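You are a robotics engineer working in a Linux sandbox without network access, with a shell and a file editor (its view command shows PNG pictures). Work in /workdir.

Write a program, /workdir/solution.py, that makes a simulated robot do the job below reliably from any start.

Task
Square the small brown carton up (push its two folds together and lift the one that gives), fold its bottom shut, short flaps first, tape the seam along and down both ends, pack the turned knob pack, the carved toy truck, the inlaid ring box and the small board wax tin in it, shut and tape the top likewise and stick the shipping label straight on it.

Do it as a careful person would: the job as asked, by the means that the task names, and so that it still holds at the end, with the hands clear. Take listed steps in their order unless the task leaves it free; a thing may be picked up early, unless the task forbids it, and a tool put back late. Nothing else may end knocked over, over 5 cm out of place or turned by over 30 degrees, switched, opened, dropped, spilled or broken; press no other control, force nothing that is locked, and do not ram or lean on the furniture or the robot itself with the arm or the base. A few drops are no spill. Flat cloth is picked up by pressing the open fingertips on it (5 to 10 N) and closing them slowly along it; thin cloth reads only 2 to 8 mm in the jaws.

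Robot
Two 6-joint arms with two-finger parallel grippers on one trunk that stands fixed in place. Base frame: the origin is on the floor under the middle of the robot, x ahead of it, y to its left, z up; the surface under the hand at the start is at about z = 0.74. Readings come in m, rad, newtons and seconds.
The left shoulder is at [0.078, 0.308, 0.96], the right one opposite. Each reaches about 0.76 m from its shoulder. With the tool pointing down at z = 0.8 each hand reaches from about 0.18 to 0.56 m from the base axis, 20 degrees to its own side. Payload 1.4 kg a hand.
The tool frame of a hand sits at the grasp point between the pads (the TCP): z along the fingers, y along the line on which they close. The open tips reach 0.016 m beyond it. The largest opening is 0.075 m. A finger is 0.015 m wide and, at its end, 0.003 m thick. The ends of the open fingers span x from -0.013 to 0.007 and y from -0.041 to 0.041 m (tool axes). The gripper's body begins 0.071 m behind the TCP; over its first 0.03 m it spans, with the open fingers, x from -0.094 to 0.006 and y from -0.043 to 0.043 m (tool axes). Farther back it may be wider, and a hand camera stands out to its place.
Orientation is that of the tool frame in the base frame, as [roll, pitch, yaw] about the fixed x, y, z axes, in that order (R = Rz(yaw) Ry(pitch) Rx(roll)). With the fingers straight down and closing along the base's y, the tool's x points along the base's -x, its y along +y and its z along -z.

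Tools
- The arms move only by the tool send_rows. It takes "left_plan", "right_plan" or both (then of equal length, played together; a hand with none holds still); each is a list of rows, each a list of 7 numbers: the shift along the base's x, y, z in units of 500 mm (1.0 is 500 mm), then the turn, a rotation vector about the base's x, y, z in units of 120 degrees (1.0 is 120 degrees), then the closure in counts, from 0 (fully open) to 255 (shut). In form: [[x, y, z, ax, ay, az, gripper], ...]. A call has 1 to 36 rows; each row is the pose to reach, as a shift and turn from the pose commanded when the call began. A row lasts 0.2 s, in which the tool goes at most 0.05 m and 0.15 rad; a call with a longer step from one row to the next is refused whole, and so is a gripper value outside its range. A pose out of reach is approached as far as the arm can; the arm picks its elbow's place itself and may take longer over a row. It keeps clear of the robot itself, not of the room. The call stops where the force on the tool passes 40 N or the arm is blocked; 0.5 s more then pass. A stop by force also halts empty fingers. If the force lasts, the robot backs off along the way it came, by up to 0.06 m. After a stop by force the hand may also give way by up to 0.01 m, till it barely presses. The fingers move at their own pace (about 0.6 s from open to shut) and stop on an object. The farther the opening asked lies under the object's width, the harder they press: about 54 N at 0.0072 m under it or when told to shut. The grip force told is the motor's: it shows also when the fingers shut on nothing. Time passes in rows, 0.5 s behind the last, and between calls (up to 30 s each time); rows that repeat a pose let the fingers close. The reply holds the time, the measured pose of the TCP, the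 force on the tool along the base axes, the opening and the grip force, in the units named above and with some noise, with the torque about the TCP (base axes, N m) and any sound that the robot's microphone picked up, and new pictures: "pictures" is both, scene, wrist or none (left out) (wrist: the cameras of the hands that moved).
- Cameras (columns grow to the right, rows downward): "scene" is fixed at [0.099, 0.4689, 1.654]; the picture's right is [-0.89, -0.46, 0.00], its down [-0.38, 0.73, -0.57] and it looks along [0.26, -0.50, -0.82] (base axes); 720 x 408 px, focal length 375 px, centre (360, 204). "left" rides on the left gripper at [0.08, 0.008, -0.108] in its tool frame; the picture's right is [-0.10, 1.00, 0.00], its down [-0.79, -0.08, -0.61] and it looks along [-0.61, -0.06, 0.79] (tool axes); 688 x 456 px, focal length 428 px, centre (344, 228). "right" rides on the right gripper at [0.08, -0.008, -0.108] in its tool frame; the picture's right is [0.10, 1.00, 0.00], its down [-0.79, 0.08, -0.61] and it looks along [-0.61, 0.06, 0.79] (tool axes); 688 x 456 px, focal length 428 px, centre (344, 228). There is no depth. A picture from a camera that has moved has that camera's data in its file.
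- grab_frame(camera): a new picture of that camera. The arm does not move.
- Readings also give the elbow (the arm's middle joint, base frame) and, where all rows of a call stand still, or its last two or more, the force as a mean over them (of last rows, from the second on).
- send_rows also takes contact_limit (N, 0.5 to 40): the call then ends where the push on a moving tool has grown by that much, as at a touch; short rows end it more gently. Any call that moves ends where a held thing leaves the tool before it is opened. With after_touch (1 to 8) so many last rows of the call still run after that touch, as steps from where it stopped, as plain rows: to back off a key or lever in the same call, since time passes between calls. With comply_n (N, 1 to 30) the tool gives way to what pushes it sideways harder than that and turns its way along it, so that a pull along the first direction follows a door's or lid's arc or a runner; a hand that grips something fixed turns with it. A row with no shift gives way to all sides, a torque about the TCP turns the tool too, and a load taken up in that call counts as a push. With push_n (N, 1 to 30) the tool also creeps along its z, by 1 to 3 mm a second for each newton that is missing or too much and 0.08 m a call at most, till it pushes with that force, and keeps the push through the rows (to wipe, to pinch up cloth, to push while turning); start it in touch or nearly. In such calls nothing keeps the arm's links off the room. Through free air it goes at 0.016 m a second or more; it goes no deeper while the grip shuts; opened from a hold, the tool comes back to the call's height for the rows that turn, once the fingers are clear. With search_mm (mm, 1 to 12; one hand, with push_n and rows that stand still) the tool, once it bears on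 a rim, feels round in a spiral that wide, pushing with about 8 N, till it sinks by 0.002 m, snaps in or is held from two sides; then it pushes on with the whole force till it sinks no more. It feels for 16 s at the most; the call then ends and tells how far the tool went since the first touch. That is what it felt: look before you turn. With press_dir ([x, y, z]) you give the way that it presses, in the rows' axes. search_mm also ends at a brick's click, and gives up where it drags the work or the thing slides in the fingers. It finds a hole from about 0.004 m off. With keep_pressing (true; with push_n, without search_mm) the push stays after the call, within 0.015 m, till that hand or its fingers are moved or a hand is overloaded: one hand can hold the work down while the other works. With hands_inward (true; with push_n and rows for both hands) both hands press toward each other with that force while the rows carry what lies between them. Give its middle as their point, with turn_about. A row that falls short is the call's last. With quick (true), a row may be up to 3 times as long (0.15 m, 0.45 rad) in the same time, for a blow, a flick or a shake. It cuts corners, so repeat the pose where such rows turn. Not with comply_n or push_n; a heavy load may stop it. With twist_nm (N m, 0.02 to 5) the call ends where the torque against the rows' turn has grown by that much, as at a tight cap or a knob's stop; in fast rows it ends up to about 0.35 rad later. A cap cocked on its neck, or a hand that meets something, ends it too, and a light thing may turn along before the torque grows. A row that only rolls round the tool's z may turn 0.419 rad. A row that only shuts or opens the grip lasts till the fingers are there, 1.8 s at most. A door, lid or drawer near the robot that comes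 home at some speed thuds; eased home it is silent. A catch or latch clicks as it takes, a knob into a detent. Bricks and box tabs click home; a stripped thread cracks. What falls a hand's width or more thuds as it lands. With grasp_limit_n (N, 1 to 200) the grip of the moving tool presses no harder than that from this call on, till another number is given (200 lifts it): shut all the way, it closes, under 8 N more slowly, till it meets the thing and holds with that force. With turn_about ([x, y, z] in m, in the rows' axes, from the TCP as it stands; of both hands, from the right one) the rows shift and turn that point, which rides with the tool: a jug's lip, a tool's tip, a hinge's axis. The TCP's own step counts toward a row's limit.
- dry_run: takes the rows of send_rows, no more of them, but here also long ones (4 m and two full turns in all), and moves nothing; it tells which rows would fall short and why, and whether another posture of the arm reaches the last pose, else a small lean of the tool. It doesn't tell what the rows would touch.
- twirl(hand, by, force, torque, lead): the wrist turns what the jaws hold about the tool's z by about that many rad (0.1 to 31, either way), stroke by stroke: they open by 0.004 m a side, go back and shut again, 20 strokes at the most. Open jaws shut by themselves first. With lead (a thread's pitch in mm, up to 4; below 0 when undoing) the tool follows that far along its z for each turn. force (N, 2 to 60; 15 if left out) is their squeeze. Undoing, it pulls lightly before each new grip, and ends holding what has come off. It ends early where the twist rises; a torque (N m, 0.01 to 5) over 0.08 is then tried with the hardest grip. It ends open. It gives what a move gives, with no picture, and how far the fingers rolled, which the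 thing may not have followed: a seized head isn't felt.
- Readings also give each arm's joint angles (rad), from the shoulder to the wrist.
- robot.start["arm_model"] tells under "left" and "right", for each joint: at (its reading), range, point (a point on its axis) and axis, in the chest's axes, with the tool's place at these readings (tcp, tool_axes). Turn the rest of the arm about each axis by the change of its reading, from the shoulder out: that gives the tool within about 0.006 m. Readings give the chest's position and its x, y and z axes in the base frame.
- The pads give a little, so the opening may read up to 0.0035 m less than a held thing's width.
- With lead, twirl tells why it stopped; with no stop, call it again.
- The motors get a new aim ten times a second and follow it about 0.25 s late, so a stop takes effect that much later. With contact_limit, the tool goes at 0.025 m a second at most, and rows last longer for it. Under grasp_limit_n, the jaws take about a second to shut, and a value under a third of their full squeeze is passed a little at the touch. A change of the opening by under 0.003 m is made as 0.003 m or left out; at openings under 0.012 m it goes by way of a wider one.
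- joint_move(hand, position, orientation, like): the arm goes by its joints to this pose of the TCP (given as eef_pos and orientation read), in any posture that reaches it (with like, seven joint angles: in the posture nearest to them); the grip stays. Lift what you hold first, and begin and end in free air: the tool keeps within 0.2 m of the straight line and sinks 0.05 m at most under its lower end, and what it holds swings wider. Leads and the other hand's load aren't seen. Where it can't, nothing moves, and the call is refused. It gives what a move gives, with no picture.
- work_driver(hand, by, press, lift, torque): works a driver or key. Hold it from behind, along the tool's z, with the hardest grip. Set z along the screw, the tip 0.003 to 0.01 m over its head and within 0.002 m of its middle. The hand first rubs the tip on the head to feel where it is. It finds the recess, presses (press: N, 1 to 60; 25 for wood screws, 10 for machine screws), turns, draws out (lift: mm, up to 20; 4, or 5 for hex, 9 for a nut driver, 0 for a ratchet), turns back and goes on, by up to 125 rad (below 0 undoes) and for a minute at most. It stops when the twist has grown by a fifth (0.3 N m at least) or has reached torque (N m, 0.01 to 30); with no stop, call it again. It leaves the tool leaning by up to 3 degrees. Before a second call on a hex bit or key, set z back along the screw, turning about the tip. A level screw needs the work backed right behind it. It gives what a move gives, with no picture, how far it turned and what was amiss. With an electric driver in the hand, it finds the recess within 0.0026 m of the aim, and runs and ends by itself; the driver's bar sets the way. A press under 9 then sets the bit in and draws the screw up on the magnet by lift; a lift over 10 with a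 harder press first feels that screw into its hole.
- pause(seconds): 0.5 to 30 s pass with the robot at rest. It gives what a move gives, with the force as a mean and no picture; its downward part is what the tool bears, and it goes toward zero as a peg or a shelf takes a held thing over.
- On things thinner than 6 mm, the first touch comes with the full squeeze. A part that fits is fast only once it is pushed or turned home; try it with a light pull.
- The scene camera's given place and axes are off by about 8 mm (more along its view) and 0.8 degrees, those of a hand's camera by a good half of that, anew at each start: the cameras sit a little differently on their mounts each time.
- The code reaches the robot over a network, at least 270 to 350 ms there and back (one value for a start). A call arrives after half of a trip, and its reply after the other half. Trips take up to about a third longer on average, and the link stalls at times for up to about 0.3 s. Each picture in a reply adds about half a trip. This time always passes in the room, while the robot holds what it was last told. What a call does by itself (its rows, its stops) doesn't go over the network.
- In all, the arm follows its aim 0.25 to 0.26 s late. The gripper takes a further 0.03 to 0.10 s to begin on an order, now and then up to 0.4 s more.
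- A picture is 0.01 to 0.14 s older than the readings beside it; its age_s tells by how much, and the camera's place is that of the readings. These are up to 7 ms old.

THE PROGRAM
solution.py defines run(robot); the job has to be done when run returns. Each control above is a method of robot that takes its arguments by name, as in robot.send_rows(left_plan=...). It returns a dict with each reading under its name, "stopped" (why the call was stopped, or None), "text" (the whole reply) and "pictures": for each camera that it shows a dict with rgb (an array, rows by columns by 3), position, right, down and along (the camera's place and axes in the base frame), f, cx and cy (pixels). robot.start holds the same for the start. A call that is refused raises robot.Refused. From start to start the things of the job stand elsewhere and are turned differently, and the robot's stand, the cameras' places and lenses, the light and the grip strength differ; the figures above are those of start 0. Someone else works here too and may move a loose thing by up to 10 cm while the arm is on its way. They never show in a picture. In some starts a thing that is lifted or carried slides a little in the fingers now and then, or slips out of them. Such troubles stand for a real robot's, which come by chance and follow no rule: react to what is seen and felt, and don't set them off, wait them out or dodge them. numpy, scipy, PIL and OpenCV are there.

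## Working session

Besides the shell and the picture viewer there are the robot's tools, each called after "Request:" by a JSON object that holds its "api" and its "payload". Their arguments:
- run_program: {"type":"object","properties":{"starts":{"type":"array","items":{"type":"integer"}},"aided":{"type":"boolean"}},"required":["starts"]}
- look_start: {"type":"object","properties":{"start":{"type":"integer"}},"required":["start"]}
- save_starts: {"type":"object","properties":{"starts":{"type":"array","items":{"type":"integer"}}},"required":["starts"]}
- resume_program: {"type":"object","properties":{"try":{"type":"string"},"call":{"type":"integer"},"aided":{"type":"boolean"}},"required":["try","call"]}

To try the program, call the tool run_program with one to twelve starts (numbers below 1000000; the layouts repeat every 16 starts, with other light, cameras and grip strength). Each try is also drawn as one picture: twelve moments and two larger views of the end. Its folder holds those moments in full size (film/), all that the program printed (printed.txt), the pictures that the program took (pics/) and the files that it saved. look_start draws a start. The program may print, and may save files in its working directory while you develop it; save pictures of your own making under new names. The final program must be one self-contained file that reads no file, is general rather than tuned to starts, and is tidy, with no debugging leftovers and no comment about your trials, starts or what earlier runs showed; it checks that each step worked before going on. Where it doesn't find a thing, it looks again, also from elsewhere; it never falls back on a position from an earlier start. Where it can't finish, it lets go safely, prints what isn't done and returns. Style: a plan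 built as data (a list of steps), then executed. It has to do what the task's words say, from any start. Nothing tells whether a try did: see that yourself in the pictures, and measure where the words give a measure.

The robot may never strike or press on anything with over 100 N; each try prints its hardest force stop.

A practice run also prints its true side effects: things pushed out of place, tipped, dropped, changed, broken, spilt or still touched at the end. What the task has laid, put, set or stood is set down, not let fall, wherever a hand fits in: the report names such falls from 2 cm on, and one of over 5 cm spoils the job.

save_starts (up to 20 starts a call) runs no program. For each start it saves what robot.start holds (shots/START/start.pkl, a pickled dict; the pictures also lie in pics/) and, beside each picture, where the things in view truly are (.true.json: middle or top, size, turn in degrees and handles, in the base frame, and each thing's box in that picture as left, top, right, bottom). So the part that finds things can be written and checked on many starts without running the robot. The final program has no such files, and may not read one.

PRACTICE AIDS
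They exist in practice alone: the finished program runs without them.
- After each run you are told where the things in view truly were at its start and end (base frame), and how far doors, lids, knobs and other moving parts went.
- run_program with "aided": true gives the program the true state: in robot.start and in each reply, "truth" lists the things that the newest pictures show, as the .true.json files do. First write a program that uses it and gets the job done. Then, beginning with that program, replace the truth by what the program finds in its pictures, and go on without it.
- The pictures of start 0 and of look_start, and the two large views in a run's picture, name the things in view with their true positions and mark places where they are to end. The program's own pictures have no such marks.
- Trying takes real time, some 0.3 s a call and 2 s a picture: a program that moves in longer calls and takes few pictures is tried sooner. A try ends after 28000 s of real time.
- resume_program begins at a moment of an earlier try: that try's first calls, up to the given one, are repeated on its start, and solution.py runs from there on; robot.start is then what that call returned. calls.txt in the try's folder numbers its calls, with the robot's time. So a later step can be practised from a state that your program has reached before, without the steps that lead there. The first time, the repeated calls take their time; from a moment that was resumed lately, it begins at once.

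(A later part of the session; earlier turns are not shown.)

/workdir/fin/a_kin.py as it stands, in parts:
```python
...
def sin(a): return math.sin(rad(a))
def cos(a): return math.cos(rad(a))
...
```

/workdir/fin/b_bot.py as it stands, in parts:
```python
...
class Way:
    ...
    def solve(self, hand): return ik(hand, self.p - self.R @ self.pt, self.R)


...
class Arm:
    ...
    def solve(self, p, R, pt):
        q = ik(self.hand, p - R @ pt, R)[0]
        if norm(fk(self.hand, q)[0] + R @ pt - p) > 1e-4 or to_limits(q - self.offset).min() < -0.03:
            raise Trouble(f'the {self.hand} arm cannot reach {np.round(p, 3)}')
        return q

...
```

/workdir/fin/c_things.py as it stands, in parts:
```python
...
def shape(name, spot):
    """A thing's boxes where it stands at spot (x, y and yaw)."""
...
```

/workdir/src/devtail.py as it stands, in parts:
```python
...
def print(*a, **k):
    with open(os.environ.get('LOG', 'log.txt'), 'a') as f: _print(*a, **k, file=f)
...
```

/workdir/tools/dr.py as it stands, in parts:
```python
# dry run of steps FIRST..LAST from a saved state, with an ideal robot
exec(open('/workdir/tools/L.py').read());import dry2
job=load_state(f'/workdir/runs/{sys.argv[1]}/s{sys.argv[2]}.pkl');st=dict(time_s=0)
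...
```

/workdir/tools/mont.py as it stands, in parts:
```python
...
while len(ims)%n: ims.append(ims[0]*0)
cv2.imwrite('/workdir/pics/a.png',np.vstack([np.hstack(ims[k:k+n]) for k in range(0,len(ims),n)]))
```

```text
truly, at the start (base frame, m): small brown carton middle [0.316, -0.078, 0.742], turned -58.0 degrees; turned knob pack middle [0.352, 0.358, 0.758], turned 138.0 degrees; small brown carton inside top [0.278, -0.102, 0.818], turned -58.0 degrees; carved toy truck middle [0.207, 0.358, 0.759], turned -7.0 degrees; inlaid ring box middle [0.36, 0.177, 0.759], turned 94.0 degrees; small board wax tin middle [0.265, 0.121, 0.755], turned 78.0 degrees; shipping label middle [0.497, 0.173, 0.815], turned -102.0 degrees; small brown carton left wall middle [0.298, -0.048, 0.748], turned to 2.0 degrees (shut 90.0, open 0.0); small brown carton left bottom flap middle [0.226, -0.093, 0.748], turned to 0.0 degrees (shut 90.0, open 0.0); small brown carton front bottom flap middle [0.241, -0.125, 0.742], turned to 0.0 degrees (shut 90.0, open 0.0); small brown carton left top flap middle [0.37, -0.004, 0.748], turned to 0.0 degrees (shut 90.0, open 0.0); small brown carton front top flap middle [0.392, -0.031, 0.742], turned to 0.0 degrees (shut 90.0, open 0.0); small brown carton back wall middle [0.395, -0.206, 0.751], turned to 178.0 degrees (shut 90.0, open 0.0); small brown carton back bottom flap middle [0.32, -0.252, 0.751], turned to 0.0 degrees (shut 90.0, open 0.0); label feeder middle [0.523, 0.168, 0.777], turned -102.0 degrees; small brown carton back top flap middle [0.471, -0.159, 0.751], turned to 0.0 degrees (shut 90.0, open 0.0)
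truly, at the end (base frame, m): small brown carton middle [0.47, -0.044, 0.792], turned -43.0 degrees; shipping label middle [0.42, -0.101, 0.845], turned -133.0 degrees; red tape gun middle [0.362, -0.43, 0.769], turned -30.0 degrees; small brown carton back wall middle [0.367, -0.158, 0.792], turned to 91.3 degrees (shut 90.0, open 0.0); small brown carton back top flap middle [0.393, -0.13, 0.843], turned to 90.2 degrees (shut 90.0, open 0.0); small brown carton right top flap middle [0.471, -0.152, 0.838], turned to 91.0 degrees (shut 90.0, open 0.0); small brown carton right wall middle [0.5, -0.178, 0.792], turned to 88.7 degrees (shut 90.0, open 0.0); label feeder middle [0.523, 0.168, 0.777], turned -102.0 degrees; small brown carton left top flap middle [0.365, -0.05, 0.836], turned to 94.0 degrees (shut 90.0, open 0.0); small brown carton front top flap middle [0.443, -0.072, 0.843], turned to 90.4 degrees (shut 90.0, open 0.0)
truly, parts that move: small brown carton left wall turns from 90 (shut) to 0 (open) degrees: 2 at the start, 2 to 135 on the way, 88.7 at the end; small brown carton left bottom flap turns from 90 (shut) to 0 (open) degrees: 0 at the start, 0 to 156.1 on the way, 89.8 at the end; small brown carton front bottom flap turns from 90 (shut) to 0 (open) degrees: 0 at the start, -2.7 to 90.5 on the way, 90 at the end; small brown carton left top flap turns from 90 (shut) to 0 (open) degrees: 0 at the start, 0 to 156.4 on the way, 94 at the end; small brown carton front top flap turns from 90 (shut) to 0 (open) degrees: 0 at the start, -13.2 to 90.5 on the way, 90.4 at the end; small brown carton back wall turns from 90 (shut) to 0 (open) degrees: 178 at the start, 45 to 178 on the way, 91.3 at the end; small brown carton back bottom flap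 turns from 90 (shut) to 0 (open) degrees: 0 at the start, -9.7 to 90.5 on the way, 90 at the end; small brown carton back top flap turns from 90 (shut) to 0 (open) degrees: 0 at the start, -0.7 to 90.5 on the way, 90.2 at the end
The carton is packed, taped and labelled.

start 207: the program ran to its end; ended at 1974 s after 784 calls; force stops 0; side effects: none; picture: runs/107_start207/film.png
truly, at the start (base frame, m): small brown carton middle [0.437, -0.09, 0.742], turned -100.0 degrees; turned knob pack middle [0.485, 0.249, 0.758], turned -161.0 degrees; small brown carton inside top [0.393, -0.082, 0.818], turned -100.0 degrees; carved toy truck middle [0.359, 0.179, 0.759], turned 120.0 degrees; inlaid ring box middle [0.45, 0.106, 0.759], turned -100.0 degrees; small board wax tin middle [0.312, 0.304, 0.755], turned 66.0 degrees; shipping label middle [0.597, 0.139, 0.815], turned -103.0 degrees; small brown carton left bottom flap middle [0.359, -0.041, 0.748], turned to 0.0 degrees (shut 90.0, open 0.0); small brown carton front bottom flap middle [0.35, -0.075, 0.742], turned to 0.0 degrees (shut 90.0, open 0.0); small brown carton back bottom flap middle [0.324, -0.222, 0.751], turned to 0.0 degrees (shut 90.0, open 0.0); small brown carton left wall middle [0.443, -0.055, 0.748], turned to 2.0 degrees (shut 90.0, open 0.0); small brown carton back wall middle [0.412, -0.237, 0.751], turned to 178.0 degrees (shut 90.0, open 0.0); label feeder middle [0.622, 0.133, 0.777], turned -103.0 degrees; small brown carton left top flap middle [0.527, -0.07, 0.748], turned to 0.0 degrees (shut 90.0, open 0.0); small brown carton front top flap middle [0.525, -0.105, 0.742], turned to 0.0 degrees (shut 90.0, open 0.0); small brown carton back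 top flap middle [0.499, -0.253, 0.751], turned to 0.0 degrees (shut 90.0, open 0.0)
truly, at the end (base frame, m): shipping label middle [0.426, -0.099, 0.845], turned -132.0 degrees; red tape gun middle [0.51, -0.473, 0.769], turned -22.0 degrees; small brown carton back wall middle [0.378, -0.154, 0.792], turned to 92.4 degrees (shut 90.0, open 0.0); small brown carton back top flap middle [0.403, -0.125, 0.843], turned to 90.2 degrees (shut 90.0, open 0.0); small brown carton right top flap middle [0.481, -0.144, 0.839], turned to 90.0 degrees (shut 90.0, open 0.0); small brown carton right wall middle [0.51, -0.169, 0.792], turned to 87.6 degrees (shut 90.0, open 0.0); small brown carton left top flap middle [0.372, -0.044, 0.838], turned to 92.0 degrees (shut 90.0, open 0.0); small brown carton front top flap middle [0.45, -0.063, 0.843], turned to 90.3 degrees (shut 90.0, open 0.0)
truly, parts that move: small brown carton left bottom flap turns from 90 (shut) to 0 (open) degrees: 0 at the start, 0 to 157.2 on the way, 89.7 at the end; small brown carton front bottom flap turns from 90 (shut) to 0 (open) degrees: 0 at the start, -2.5 to 90.5 on the way, 90 at the end; small brown carton back bottom flap turns from 90 (shut) to 0 (open) degrees: 0 at the start, -10.2 to 90.4 on the way, 90 at the end; small brown carton left wall turns from 90 (shut) to 0 (open) degrees: 2 at the start, 2 to 135 on the way, 87.6 at the end; small brown carton back wall turns from 90 (shut) to 0 (open) degrees: 178 at the start, 45 to 178 on the way, 92.4 at the end; small brown carton left top flap turns from 90 (shut) to 0 (open) degrees: 0 at the start, 0 to 152.6 on the way, 92 at the end; small brown carton front top flap turns from 90 (shut) to 0 (open) degrees: 0 at the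 start, -12 to 90.4 on the way, 90.3 at the end; small brown carton back top flap turns from 90 (shut) to 0 (open) degrees: 0 at the start, -0.1 to 90.4 on the way, 90.2 at the end
The carton is packed, taped and labelled.

start 208: the program ran to its end; ended at 1977 s after 799 calls; force stops 0; side effects: none; picture: runs/107_start208/film.png
truly, at the start (base frame, m): small brown carton middle [0.506, -0.221, 0.742], turned -89.0 degrees; turned knob pack middle [0.447, 0.208, 0.758], turned -175.0 degrees; small brown carton inside top [0.461, -0.222, 0.818], turned -89.0 degrees; carved toy truck middle [0.492, 0.017, 0.759], turned 97.0 degrees; inlaid ring box middle [0.363, -0.055, 0.759], turned -13.0 degrees; small board wax tin middle [0.323, 0.085, 0.755], turned -37.0 degrees; shipping label middle [0.594, 0.043, 0.815], turned -102.0 degrees; small brown carton left bottom flap middle [0.42, -0.188, 0.748], turned to 0.0 degrees (shut 90.0, open 0.0); small brown carton front bottom flap middle [0.417, -0.223, 0.742], turned to 0.0 degrees (shut 90.0, open 0.0); small brown carton left wall middle [0.505, -0.186, 0.748], turned to 2.0 degrees (shut 90.0, open 0.0); small brown carton back bottom flap middle [0.42, -0.373, 0.751], turned to 0.0 degrees (shut 90.0, open 0.0); label feeder middle [0.619, 0.038, 0.777], turned -102.0 degrees; small brown carton back wall middle [0.509, -0.371, 0.751], turned to 178.0 degrees (shut 90.0, open 0.0); small brown carton left top flap middle [0.59, -0.184, 0.748], turned to 0.0 degrees (shut 90.0, open 0.0); small brown carton front top flap middle [0.595, -0.219, 0.742], turned to 0.0 degrees (shut 90.0, open 0.0); small brown carton back top flap middle [0.598, -0.369, 0.751], turned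 to 0.0 degrees (shut 90.0, open 0.0)
truly, at the end (base frame, m): small brown carton middle [0.448, -0.06, 0.792], turned -38.0 degrees; shipping label middle [0.408, -0.119, 0.845], turned -126.0 degrees; small brown carton back wall middle [0.358, -0.185, 0.792], turned to 92.3 degrees (shut 90.0, open 0.0); small brown carton back top flap middle [0.381, -0.155, 0.843], turned to 90.1 degrees (shut 90.0, open 0.0); red tape gun middle [0.483, -0.602, 0.769], turned 28.0 degrees; small brown carton right top flap middle [0.46, -0.169, 0.839], turned to 90.0 degrees (shut 90.0, open 0.0); small brown carton right wall middle [0.491, -0.191, 0.792], turned to 87.7 degrees (shut 90.0, open 0.0); small brown carton left top flap middle [0.346, -0.076, 0.839], turned to 90.1 degrees (shut 90.0, open 0.0); small brown carton front top flap middle [0.424, -0.09, 0.843], turned to 90.3 degrees (shut 90.0, open 0.0); small brown carton left wall middle [0.315, -0.054, 0.792], turned to 87.7 degrees (shut 90.0, open 0.0)
truly, parts that move: small brown carton left bottom flap turns from 90 (shut) to 0 (open) degrees: 0 at the start, 0 to 156 on the way, 89.7 at the end; small brown carton front bottom flap turns from 90 (shut) to 0 (open) degrees: 0 at the start, -1.6 to 90.4 on the way, 90 at the end; small brown carton left wall turns from 90 (shut) to 0 (open) degrees: 2 at the start, 2 to 135 on the way, 87.7 at the end; small brown carton back bottom flap turns from 90 (shut) to 0 (open) degrees: 0 at the start, -9.2 to 90.4 on the way, 90 at the end; small brown carton back wall turns from 90 (shut) to 0 (open) degrees: 178 at the start, 45 to 178 on the way, 92.3 at the end; small brown carton left top flap turns from 90 (shut) to 0 (open) degrees: 0 at the start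, 0 to 149.5 on the way, 90.1 at the end; small brown carton front top flap turns from 90 (shut) to 0 (open) degrees: 0 at the start, -20.6 to 90.4 on the way, 90.3 at the end; small brown carton back top flap turns from 90 (shut) to 0 (open) degrees: 0 at the start, -0.5 to 90.3 on the way, 90.1 at the end
The carton is packed, taped and labelled.

start 209: the program ran to its end; ended at 1836 s after 746 calls; force stops 0; side effects: none; picture: runs/107_start209/film.png
truly, at the start (base frame, m): small brown carton middle [0.367, -0.212, 0.742], turned -95.0 degrees; turned knob pack middle [0.403, 0.175, 0.758], turned 168.0 degrees; small brown carton inside top [0.322, -0.208, 0.818], turned -95.0 degrees; carved toy truck middle [0.285, 0.207, 0.759], turned 125.0 degrees; inlaid ring box middle [0.349, 0.029, 0.759], turned 31.0 degrees; small board wax tin middle [0.249, 0.034, 0.755], turned -74.0 degrees; shipping label middle [0.474, 0.021, 0.815], turned -66.0 degrees; label feeder middle [0.497, 0.031, 0.777], turned -66.0 degrees; small brown carton left bottom flap middle [0.286, -0.169, 0.748], turned to 0.0 degrees (shut 90.0, open 0.0); small brown carton front bottom flap middle [0.278, -0.204, 0.742], turned to 0.0 degrees (shut 90.0, open 0.0); small brown carton left wall middle [0.37, -0.177, 0.748], turned to 2.0 degrees (shut 90.0, open 0.0); small brown carton left top flap middle [0.455, -0.185, 0.748], turned to 0.0 degrees (shut 90.0, open 0.0); small brown carton front top flap middle [0.455, -0.221, 0.742], turned to 0.0 degrees (shut 90.0, open 0.0); small brown carton back bottom flap middle [0.264, -0.353, 0.751], turned to 0.0 degrees (shut 90.0, open 0.0); small brown carton back wall middle [0.353, -0.361,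 0.751], turned to 178.0 degrees (shut 90.0, open 0.0); small brown carton back top flap middle [0.441, -0.37, 0.751], turned to 0.0 degrees (shut 90.0, open 0.0)
truly, at the end (base frame, m): small brown carton middle [0.47, -0.12, 0.792], turned -39.0 degrees; shipping label middle [0.424, -0.178, 0.845], turned -128.0 degrees; small brown carton back wall middle [0.378, -0.244, 0.792], turned to 92.3 degrees (shut 90.0, open 0.0); small brown carton back top flap middle [0.402, -0.214, 0.843], turned to 90.1 degrees (shut 90.0, open 0.0); red tape gun middle [0.448, -0.583, 0.769], turned 4.0 degrees; small brown carton right top flap middle [0.481, -0.229, 0.839], turned to 89.9 degrees (shut 90.0, open 0.0); small brown carton left top flap middle [0.367, -0.135, 0.837], turned to 92.7 degrees (shut 90.0, open 0.0); small brown carton back bottom flap middle [0.402, -0.214, 0.742], turned to 90.0 degrees (shut 90.0, open 0.0); small brown carton right wall middle [0.511, -0.252, 0.792], turned to 87.7 degrees (shut 90.0, open 0.0); small brown carton front top flap middle [0.446, -0.15, 0.843], turned to 90.2 degrees (shut 90.0, open 0.0); small brown carton left wall middle [0.336, -0.112, 0.792], turned to 87.7 degrees (shut 90.0, open 0.0); small brown carton left bottom flap middle [0.367, -0.135, 0.745], turned to 89.7 degrees (shut 90.0, open 0.0)
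truly, parts that move: small brown carton left bottom flap turns from 90 (shut) to 0 (open) degrees: 0 at the start, 0 to 154.6 on the way, 89.7 at the end; small brown carton front bottom flap turns from 90 (shut) to 0 (open) degrees: 0 at the start, -3.3 to 90.4 on the way, 90.1 at the end; small brown carton left wall turns from 90 (shut) to 0 (open) degrees: 2 at the start, 2 to 135 on the way, 87.7 at the end; small brown carton left top flap turns from 90 (shut) to 0 (open) degrees: 0 at the start, 0 to 154.1 on the way, 92.7 at the end; small brown carton front top flap turns from 90 (shut) to 0 (open) degrees: 0 at the start, -15.9 to 90.4 on the way, 90.2 at the end; small brown carton back bottom flap turns from 90 (shut) to 0 (open) degrees: 0 at the start, -7.7 to 90.4 on the way, 90 at the end; small brown carton back wall turns from 90 (shut) to 0 (open) degrees: 178 at the start, 45 to 178 on the way, 92.3 at the end; small brown carton back top flap turns from 90 (shut) to 0 (open) degrees: 0 at the start, -0.6 to 90.4 on the way, 90.1 at the end
The carton is packed, taped and labelled.

start 210: the program ran to its end; ended at 2099 s after 853 calls; force stops 0; side effects: none; picture: runs/107_start210/film.png
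truly, at the start (base frame, m): small brown carton middle [0.523, -0.255, 0.742], turned -116.0 degrees; turned knob pack middle [0.403, 0.207, 0.758], turned 122.0 degrees; small brown carton inside top [0.483, -0.236, 0.818], turned -116.0 degrees; carved toy truck middle [0.49, 0.038, 0.759], turned -88.0 degrees; inlaid ring box middle [0.458, -0.061, 0.759], turned 90.0 degrees; small board wax tin middle [0.343, -0.04, 0.755], turned 71.0 degrees; shipping label middle [0.638, 0.081, 0.815], turned -111.0 degrees; small brown carton front bottom flap middle [0.443, -0.217, 0.742], turned to 0.0 degrees (shut 90.0, open 0.0); small brown carton back bottom flap middle [0.378, -0.352, 0.751], turned to 0.0 degrees (shut 90.0, open 0.0); small brown carton left bottom flap middle [0.462, -0.187, 0.748], turned to 0.0 degrees (shut 90.0, open 0.0); small brown carton back wall middle [0.458, -0.39, 0.751], turned to 178.0 degrees (shut 90.0, open 0.0); small brown carton left wall middle [0.538, -0.224, 0.748], turned to 2.0 degrees (shut 90.0, open 0.0); small brown carton front top flap middle [0.603, -0.294, 0.742], turned to 0.0 degrees (shut 90.0, open 0.0); small brown carton left top flap middle [0.615, -0.26, 0.748], turned to 0.0 degrees (shut 90.0, open 0.0); small brown carton back top flap middle [0.538, -0.429, 0.751], turned to 0.0 degrees (shut 90.0, open 0.0); label feeder middle [0.662, 0.072, 0.777], turned -111.0 degrees
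truly, at the end (base frame, m): small brown carton middle [0.455, -0.087, 0.792], turned -40.0 degrees; shipping label middle [0.414, -0.144, 0.845], turned -128.0 degrees; small brown carton back wall middle [0.362, -0.209, 0.792], turned to 92.3 degrees (shut 90.0, open 0.0); small brown carton back top flap middle [0.386, -0.18, 0.843], turned to 90.2 degrees (shut 90.0, open 0.0); small brown carton right top flap middle [0.465, -0.196, 0.839], turned to 90.2 degrees (shut 90.0, open 0.0); small brown carton back bottom flap middle [0.386, -0.18, 0.742], turned to 90.0 degrees (shut 90.0, open 0.0); small brown carton right wall middle [0.495, -0.219, 0.792], turned to 87.7 degrees (shut 90.0, open 0.0); small brown carton left top flap middle [0.353, -0.1, 0.837], turned to 93.5 degrees (shut 90.0, open 0.0); small brown carton front top flap middle [0.431, -0.117, 0.843], turned to 90.3 degrees (shut 90.0, open 0.0); small brown carton left wall middle [0.322, -0.077, 0.792], turned to 87.7 degrees (shut 90.0, open 0.0)
truly, parts that move: small brown carton front bottom flap turns from 90 (shut) to 0 (open) degrees: 0 at the start, -2.6 to 90.4 on the way, 90 at the end; small brown carton back bottom flap turns from 90 (shut) to 0 (open) degrees: 0 at the start, -9.5 to 90.4 on the way, 90 at the end; small brown carton left bottom flap turns from 90 (shut) to 0 (open) degrees: 0 at the start, 0 to 154.8 on the way, 89.8 at the end; small brown carton back wall turns from 90 (shut) to 0 (open) degrees: 178 at the start, 45 to 178 on the way, 92.3 at the end; small brown carton left wall turns from 90 (shut) to 0 (open) degrees: 2 at the start, 2 to 135 on the way, 87.7 at the end; small brown carton front top flap turns from 90 (shut) to 0 (open) degrees: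 0 at the start, -18 to 90.4 on the way, 90.3 at the end; small brown carton left top flap turns from 90 (shut) to 0 (open) degrees: 0 at the start, 0 to 155.6 on the way, 93.5 at the end; small brown carton back top flap turns from 90 (shut) to 0 (open) degrees: 0 at the start, -1 to 90.4 on the way, 90.2 at the end
The carton is packed, taped and labelled.

start 211: the program ran to its end; ended at 2220 s after 929 calls; force stops 0; side effects: none; picture: runs/107_start211/film.png
truly, at the start (base frame, m): small brown carton middle [0.302, -0.241, 0.742], turned -66.0 degrees; turned knob pack middle [0.52, 0.119, 0.758], turned -159.0 degrees; small brown carton inside top [0.262, -0.26, 0.818], turned -66.0 degrees; carved toy truck middle [0.278, -0.017, 0.759], turned 30.0 degrees; inlaid ring box middle [0.394, 0.002, 0.759], turned -19.0 degrees; small board wax tin middle [0.284, 0.165, 0.755], turned -17.0 degrees; shipping label middle [0.488, -0.011, 0.815], turned -88.0 degrees; small brown carton left wall middle [0.288, -0.209, 0.748], turned to 2.0 degrees (shut 90.0, open 0.0); small brown carton left top flap middle [0.365, -0.174, 0.748], turned to 0.0 degrees (shut 90.0, open 0.0); small brown carton left bottom flap middle [0.21, -0.244, 0.748], turned to 0.0 degrees (shut 90.0, open 0.0); small brown carton front top flap middle [0.383, -0.205, 0.742], turned to 0.0 degrees (shut 90.0, open 0.0); small brown carton front bottom flap middle [0.221, -0.278, 0.742], turned to 0.0 degrees (shut 90.0, open 0.0); small brown carton back wall middle [0.364, -0.378, 0.751], turned to 178.0 degrees (shut 90.0, open 0.0); small brown carton back top flap middle [0.445, -0.341, 0.751], turned to 0.0 degrees (shut 90.0, open 0.0); small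 brown carton back bottom flap middle [0.283, -0.414, 0.751], turned to 0.0 degrees (shut 90.0, open 0.0); label feeder middle [0.514, -0.01, 0.777], turned -88.0 degrees
truly, at the end (base frame, m): small brown carton middle [0.444, -0.124, 0.792], turned -47.0 degrees; shipping label middle [0.386, -0.181, 0.845], turned -137.0 degrees; red tape gun middle [0.359, -0.572, 0.769], turned -20.0 degrees; small brown carton back top flap middle [0.364, -0.208, 0.843], turned to 90.2 degrees (shut 90.0, open 0.0); small brown carton back wall middle [0.337, -0.234, 0.792], turned to 92.4 degrees (shut 90.0, open 0.0); small brown carton right top flap middle [0.44, -0.234, 0.839], turned to 89.9 degrees (shut 90.0, open 0.0); small brown carton right wall middle [0.467, -0.26, 0.792], turned to 87.6 degrees (shut 90.0, open 0.0); small brown carton left top flap middle [0.341, -0.124, 0.838], turned to 92.3 degrees (shut 90.0, open 0.0); small brown carton front top flap middle [0.416, -0.15, 0.843], turned to 90.2 degrees (shut 90.0, open 0.0); small brown carton left wall middle [0.313, -0.098, 0.792], turned to 87.6 degrees (shut 90.0, open 0.0)
truly, parts that move: small brown carton left wall turns from 90 (shut) to 0 (open) degrees: 2 at the start, 2 to 135 on the way, 87.6 at the end; small brown carton left top flap turns from 90 (shut) to 0 (open) degrees: 0 at the start, 0 to 153.4 on the way, 92.3 at the end; small brown carton left bottom flap turns from 90 (shut) to 0 (open) degrees: 0 at the start, 0 to 151.3 on the way, 89.7 at the end; small brown carton front top flap turns from 90 (shut) to 0 (open) degrees: 0 at the start, -16.8 to 90.4 on the way, 90.2 at the end; small brown carton front bottom flap turns from 90 (shut) to 0 (open) degrees: 0 at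 the start, -0.8 to 90.3 on the way, 90 at the end; small brown carton back wall turns from 90 (shut) to 0 (open) degrees: 178 at the start, 45 to 178 on the way, 92.4 at the end; small brown carton back top flap turns from 90 (shut) to 0 (open) degrees: 0 at the start, -0.6 to 90.4 on the way, 90.2 at the end; small brown carton back bottom flap turns from 90 (shut) to 0 (open) degrees: 0 at the start, -8 to 90.4 on the way, 90 at the end
The carton is packed, taped and labelled.
```

```bash
cd /workdir; ls runs/107_start200/ runs/107_start200/film; cat runs/107_start200/pics/$(ls runs/107_start200/pics | grep json | tail -1); cat > tools/tapes.py <<'E'
# finds the pictures that were taken after each taping stroke
import glob, json, os, sys, cv2, numpy as np
def pics(run):
    fs = sorted(glob.glob(f'/workdir/runs/{run}/pics/*.png'), key=lambda f: int(os.path.basename(f).split('_')[0]))
    return fs, ''.join(os.path.basename(f).split('_')[1][0] for f in fs), [int(os.path.basename(f).split('_')[0]) for f in fs]
if __name__ == '__main__':
    for run in sys.argv[1:]:
        fs, s, n = pics(run)
        print(run, ''.join((f' <{n[k]-n[k-1]}@{n[k]}>' if k and n[k] - n[k - 1] > 24 else '') + c for k, c in enumerate(s)))
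E
python3 tools/tapes.py 107_start200 107_start201
```

```text
runs/107_start200/:
calls.txt
film
film.png
pics
printed.txt
solution.py

runs/107_start200/film:
00_0s.png
01_91s.png
02_185s.png
03_362s.png
04_579s.png
05_779s.png
06_973s.png
07_1191s.png
08_1521s.png
09_1850s.png
10_1957s.png
11_2005s.png
{"position": [0.2646, -0.4264, 1.0504], "right": [-0.8045, -0.1707, -0.5689], "down": [-0.0711, 0.9785, -0.1932], "along": [0.5898, -0.1149, -0.7993], "f": 428.3, "cx": 344.0, "cy": 228.0, "age_s": 0.085}107_start200 slrsrrrrrrrrlllllllllllllr <25@120>llrrs <41@169>llrrsllrrsllrrsllrrsrr <48@319>llrrsllrrsllrrsllrrsllrrsllrrrslrrrrslrrrsrllrrrrsllrrsllrrsrsrrr <43@714>llrrsllrrsrrrrs <68@827>rrssrrrsrr
107_start201 slrsrrrrrrrrlllllllllllr <28@89>llrrs <45@142>llrrsllrrs <25@198>llrrsllrrsrrsrrr <47@303>llrrsllrrsllrrsllrrslrrrslrrrslrrrslrrrsllrrsllrrsr <43@634>llrrsllrrsrsrrr <43@707>llrrsllrrsrsrrr <45@783>llrrsllrrsrsrrr <46@860>llrrsllrrsrsrrr <44@937>llrrsllrrs
```

View /workdir/runs/107_start201/film.png

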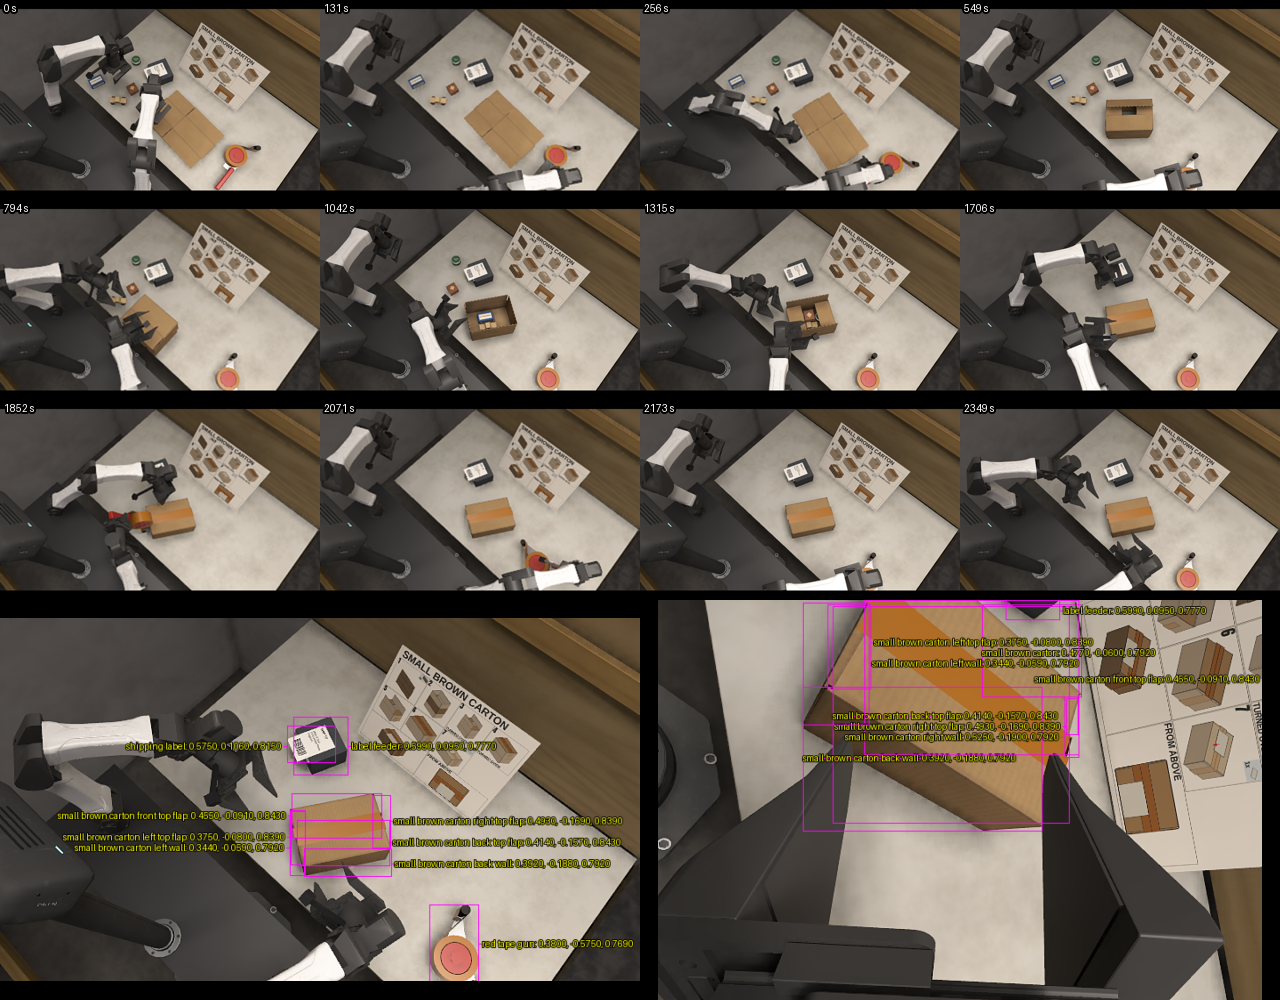

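```bash
cd /workdir; cat > tools/tm.py <<'E'
# montage of the carton after each taping stroke: one row a stroke, the four hand pictures and the scene picture cropped to the carton
import sys; sys.path.insert(0,'/workdir/tools')
from tapes import *
def crop(f, size=300):
    j = json.load(open(f[:-4] + '.json')); im = cv2.imread(f)
    d = np.array(C) - j['position']; z = d @ j['along']; u = j['cx'] + j['f'] * d @ j['right'] / z if 0 else j['cx'] + j['f'] * (d @ j['right']) / z; v = j['cy'] + j['f'] * (d @ j['down']) / z
    k = size / (2 * 0.165 * j['f'] / z)
    M = np.array([[k, 0, size / 2 - k * u], [0, k, size * 0.42 - k * v]])
    out = cv2.warpAffine(im, M, (size, int(size * 0.84)), flags=cv2.INTER_AREA if k < 1 else cv2.INTER_CUBIC).astype(float)
    return (out * 175 / np.percentile(out.max(2)[60:190, 80:220], 70).clip(30)).clip(0, 255).astype('uint8')
def centre(fs):
    A, b = np.zeros((3, 3)), np.zeros(3)
    for f in fs:
        j = json.load(open(f[:-4] + '.json')); a = np.array(j['along']) * np.cos(0.227) - np.array(j['down']) * np.sin(0.227)
        P = np.eye(3) - np.outer(a, a); A += P; b += P @ j['position']
    return np.linalg.solve(A, b)
rows = []
for run in sys.argv[1:]:
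    fs, s, n = pics(run)
    ks = [k for k in range(1, len(s)) if n[k] - n[k - 1] > 36 and s[k - 1] == 'r' and s[k:k + 5] == 'llrrs']
    print(run, [n[k] for k in ks])
    for k in ks:
        C = centre(fs[k:k + 4]); row = np.hstack([crop(f) for f in fs[k:k + 4]])
        cv2.putText(row, f'{run[-3:]}@{n[k]}', (4, 16), 0, 0.55, (0, 255, 0), 2); rows.append(row)
rows += [rows[0] * 0] * (len(rows) % 2)
im = np.vstack([np.hstack([rows[k], rows[k][:, :8] * 0 + 255, rows[k + 1]]) for k in range(0, len(rows), 2)])
cv2.imwrite('/workdir/pics/a.png', cv2.resize(im, None, fx=2000 / im.shape[1], fy=2000 / im.shape[1], interpolation=cv2.INTER_AREA))
E
python3 tools/tm.py 107_start201 107_start200 107_start202 107_start203
```

```text
107_start201 [303, 634, 707, 783, 860, 937]
107_start200 [319, 714]
107_start202 [466, 831]
107_start203 [384, 803]
```

View /workdir/pics/a.png

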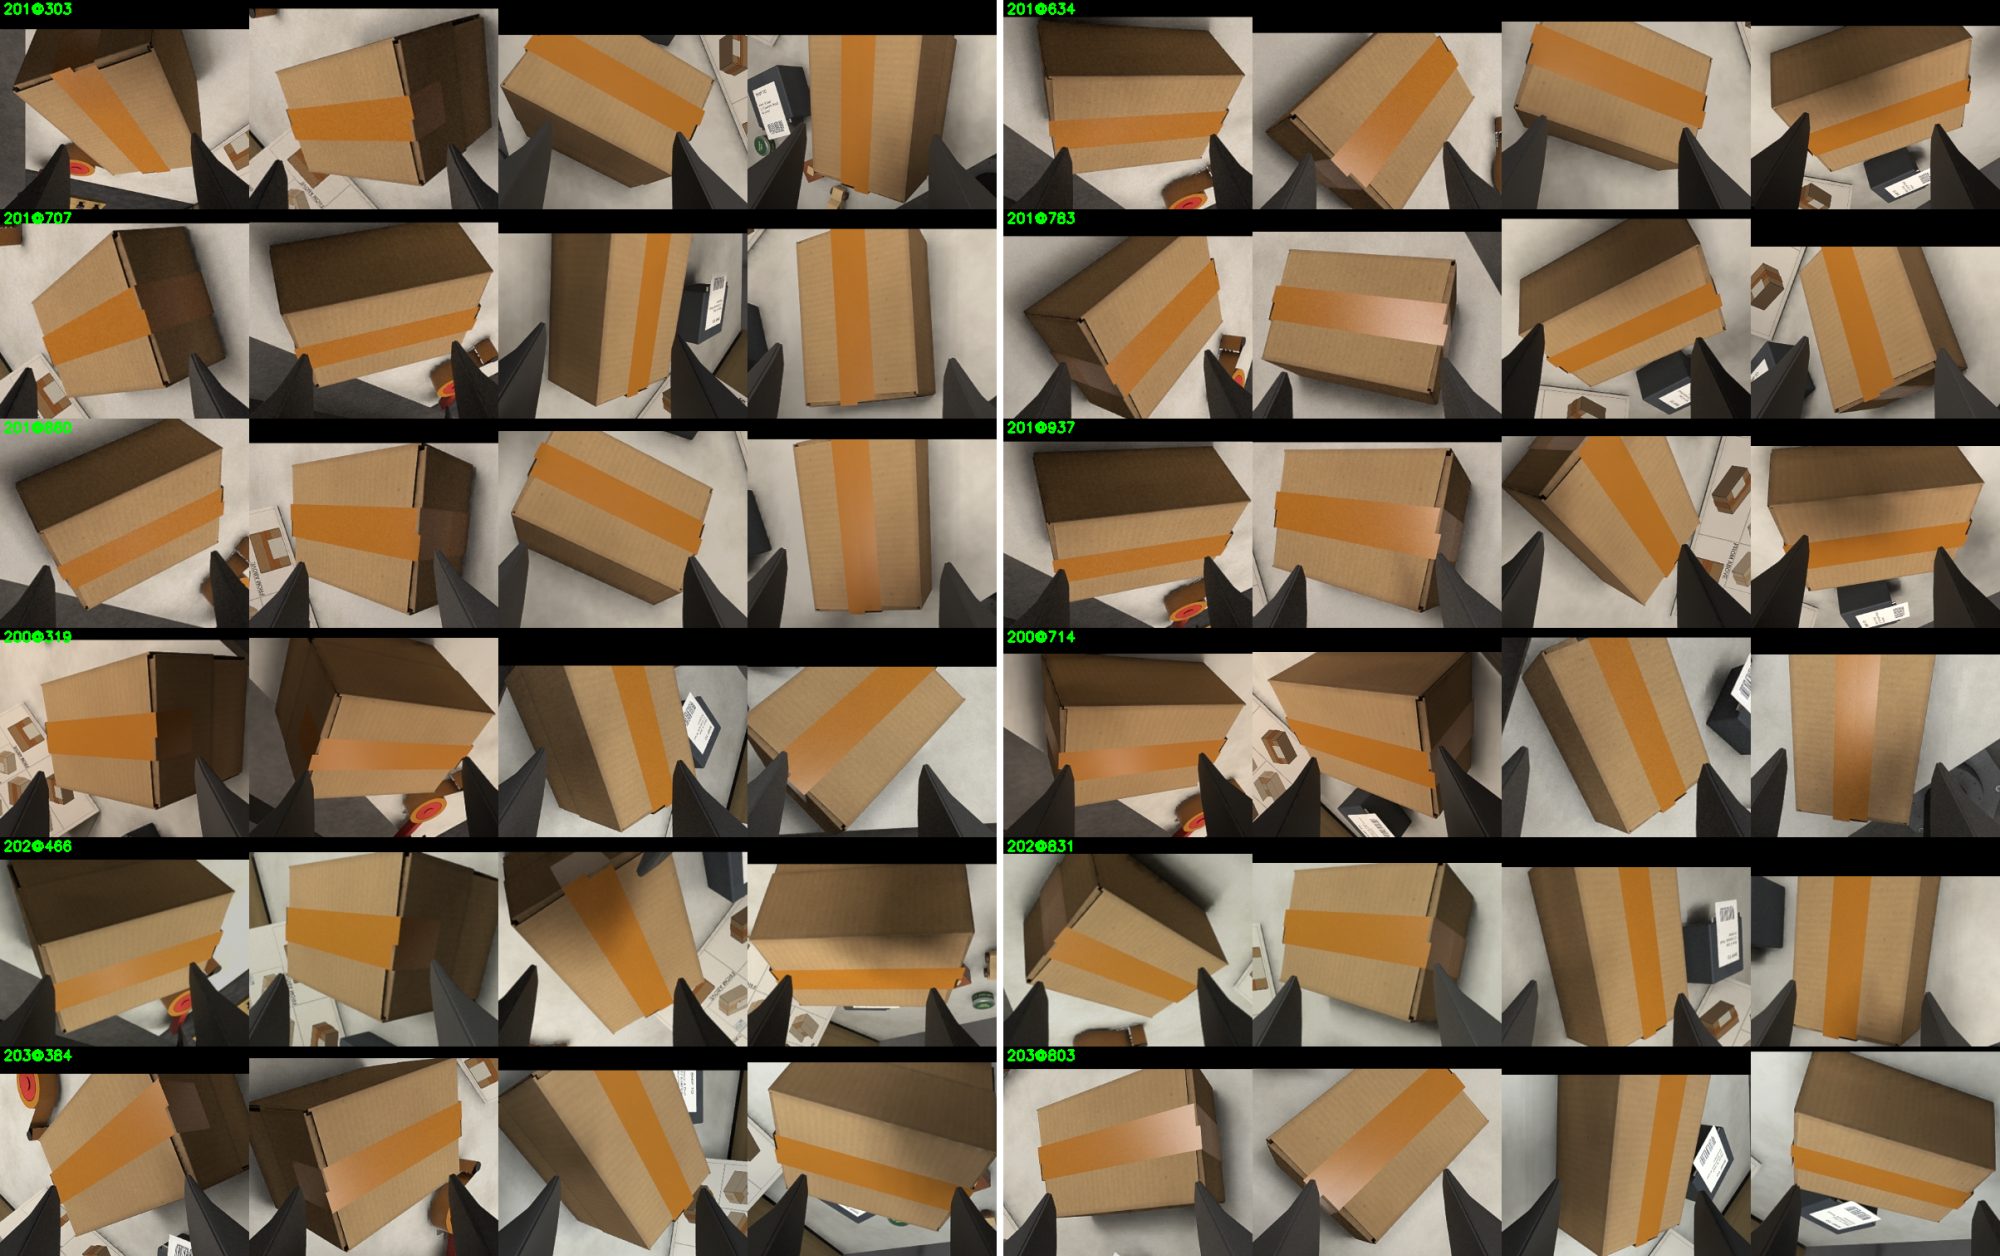

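```bash
cd /workdir; python3 tools/tm.py 107_start204 107_start205 107_start206 107_start207 107_start208 107_start209 107_start210 107_start211; grep -n "def tape_contrast" -A22 fin/*.py | cut -d- -f3- | cut -c1-170; grep -n "def seen_carton" -A26 fin/*.py | cut -d- -f3- | cut -c1-170
```

```text
107_start204 [376, 732]
107_start205 [301, 688, 763]
107_start206 [322, 690, 754]
107_start207 [334, 689]
107_start208 [348, 682]
107_start209 [287, 653]
107_start210 [320, 393, 763]
107_start211 [408, 749, 820]
fin/e_find.py:203:def tape_contrast(views, at, across):
    """How much a place on the carton differs in colour from the card to either side of it; nan where it is not seen."""
    X = at + np.outer((-45, -8, 0, 8, 45), across) / 1000
    found = []
    for view in views:
        colours = np.array([laid_on(view, field, X[None])[0] for field in (view.strength, np.log(view.light))]).T
        found.append(norm(colours[1:4].mean(0) - colours[[0, 4]], axis=1).min())
    return np.fmax.reduce(found, initial=np.nan)
fin/e_find.py:172:def seen_carton(views, states):
    """The carton as the views show it, and the share of its outline that fits. It is sought about the states, the first
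    being the likeliest; then each upper flap is tried open and folded."""
    shown = card_measure(views)
    def best(fits): return max(fits, key=lambda fit: shown(fit[0]) + 8 * (fit is fits[0]))

    fit = best([fit_carton(views, state) for state in states])
    if fit[1] < 0.65: fit = best([fit] + [fit_carton(views, sought_carton(views, state)) for state in states])
    for _ in range(4 * (not fit[0].lying)):
        other = max(fit[0].variants(), key=shown)
        if shown(other) < shown(fit[0]) + 5: break
        last, fit = fit, best([fit, fit_carton(views, other)])
        if fit is last: break
    return fit


def sought_carton(views, carton):
    """The carton at the spot, up to 0.13 m from its own, where its outline best parts card from other things."""
    shifts = np.array([(x, y, 0) for x, y in itertools.product(np.arange(-0.128, 0.13, 0.008), repeat=2)])
    fields, best = [v.card() for v in views], (-np.inf,)
    for turn in range(-45, 46, 5):
        boxes, score = carton.but(spot=carton.spot + V(0, 0, turn)).boxes(), np.zeros(len(shifts))
        for view, field in zip(views, fields):
            marks, n = outline(view, boxes, 0.02)
            if not len(marks): continue
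            uv = view.px(on_edges(corners(boxes), marks) + shifts[:, None]); n = n * 0.008 * view.f / norm(view.p - carton.middle.origin)
            score += np.nansum(view.sample(field, uv - n) - view.sample(field, uv + n), 1)
```

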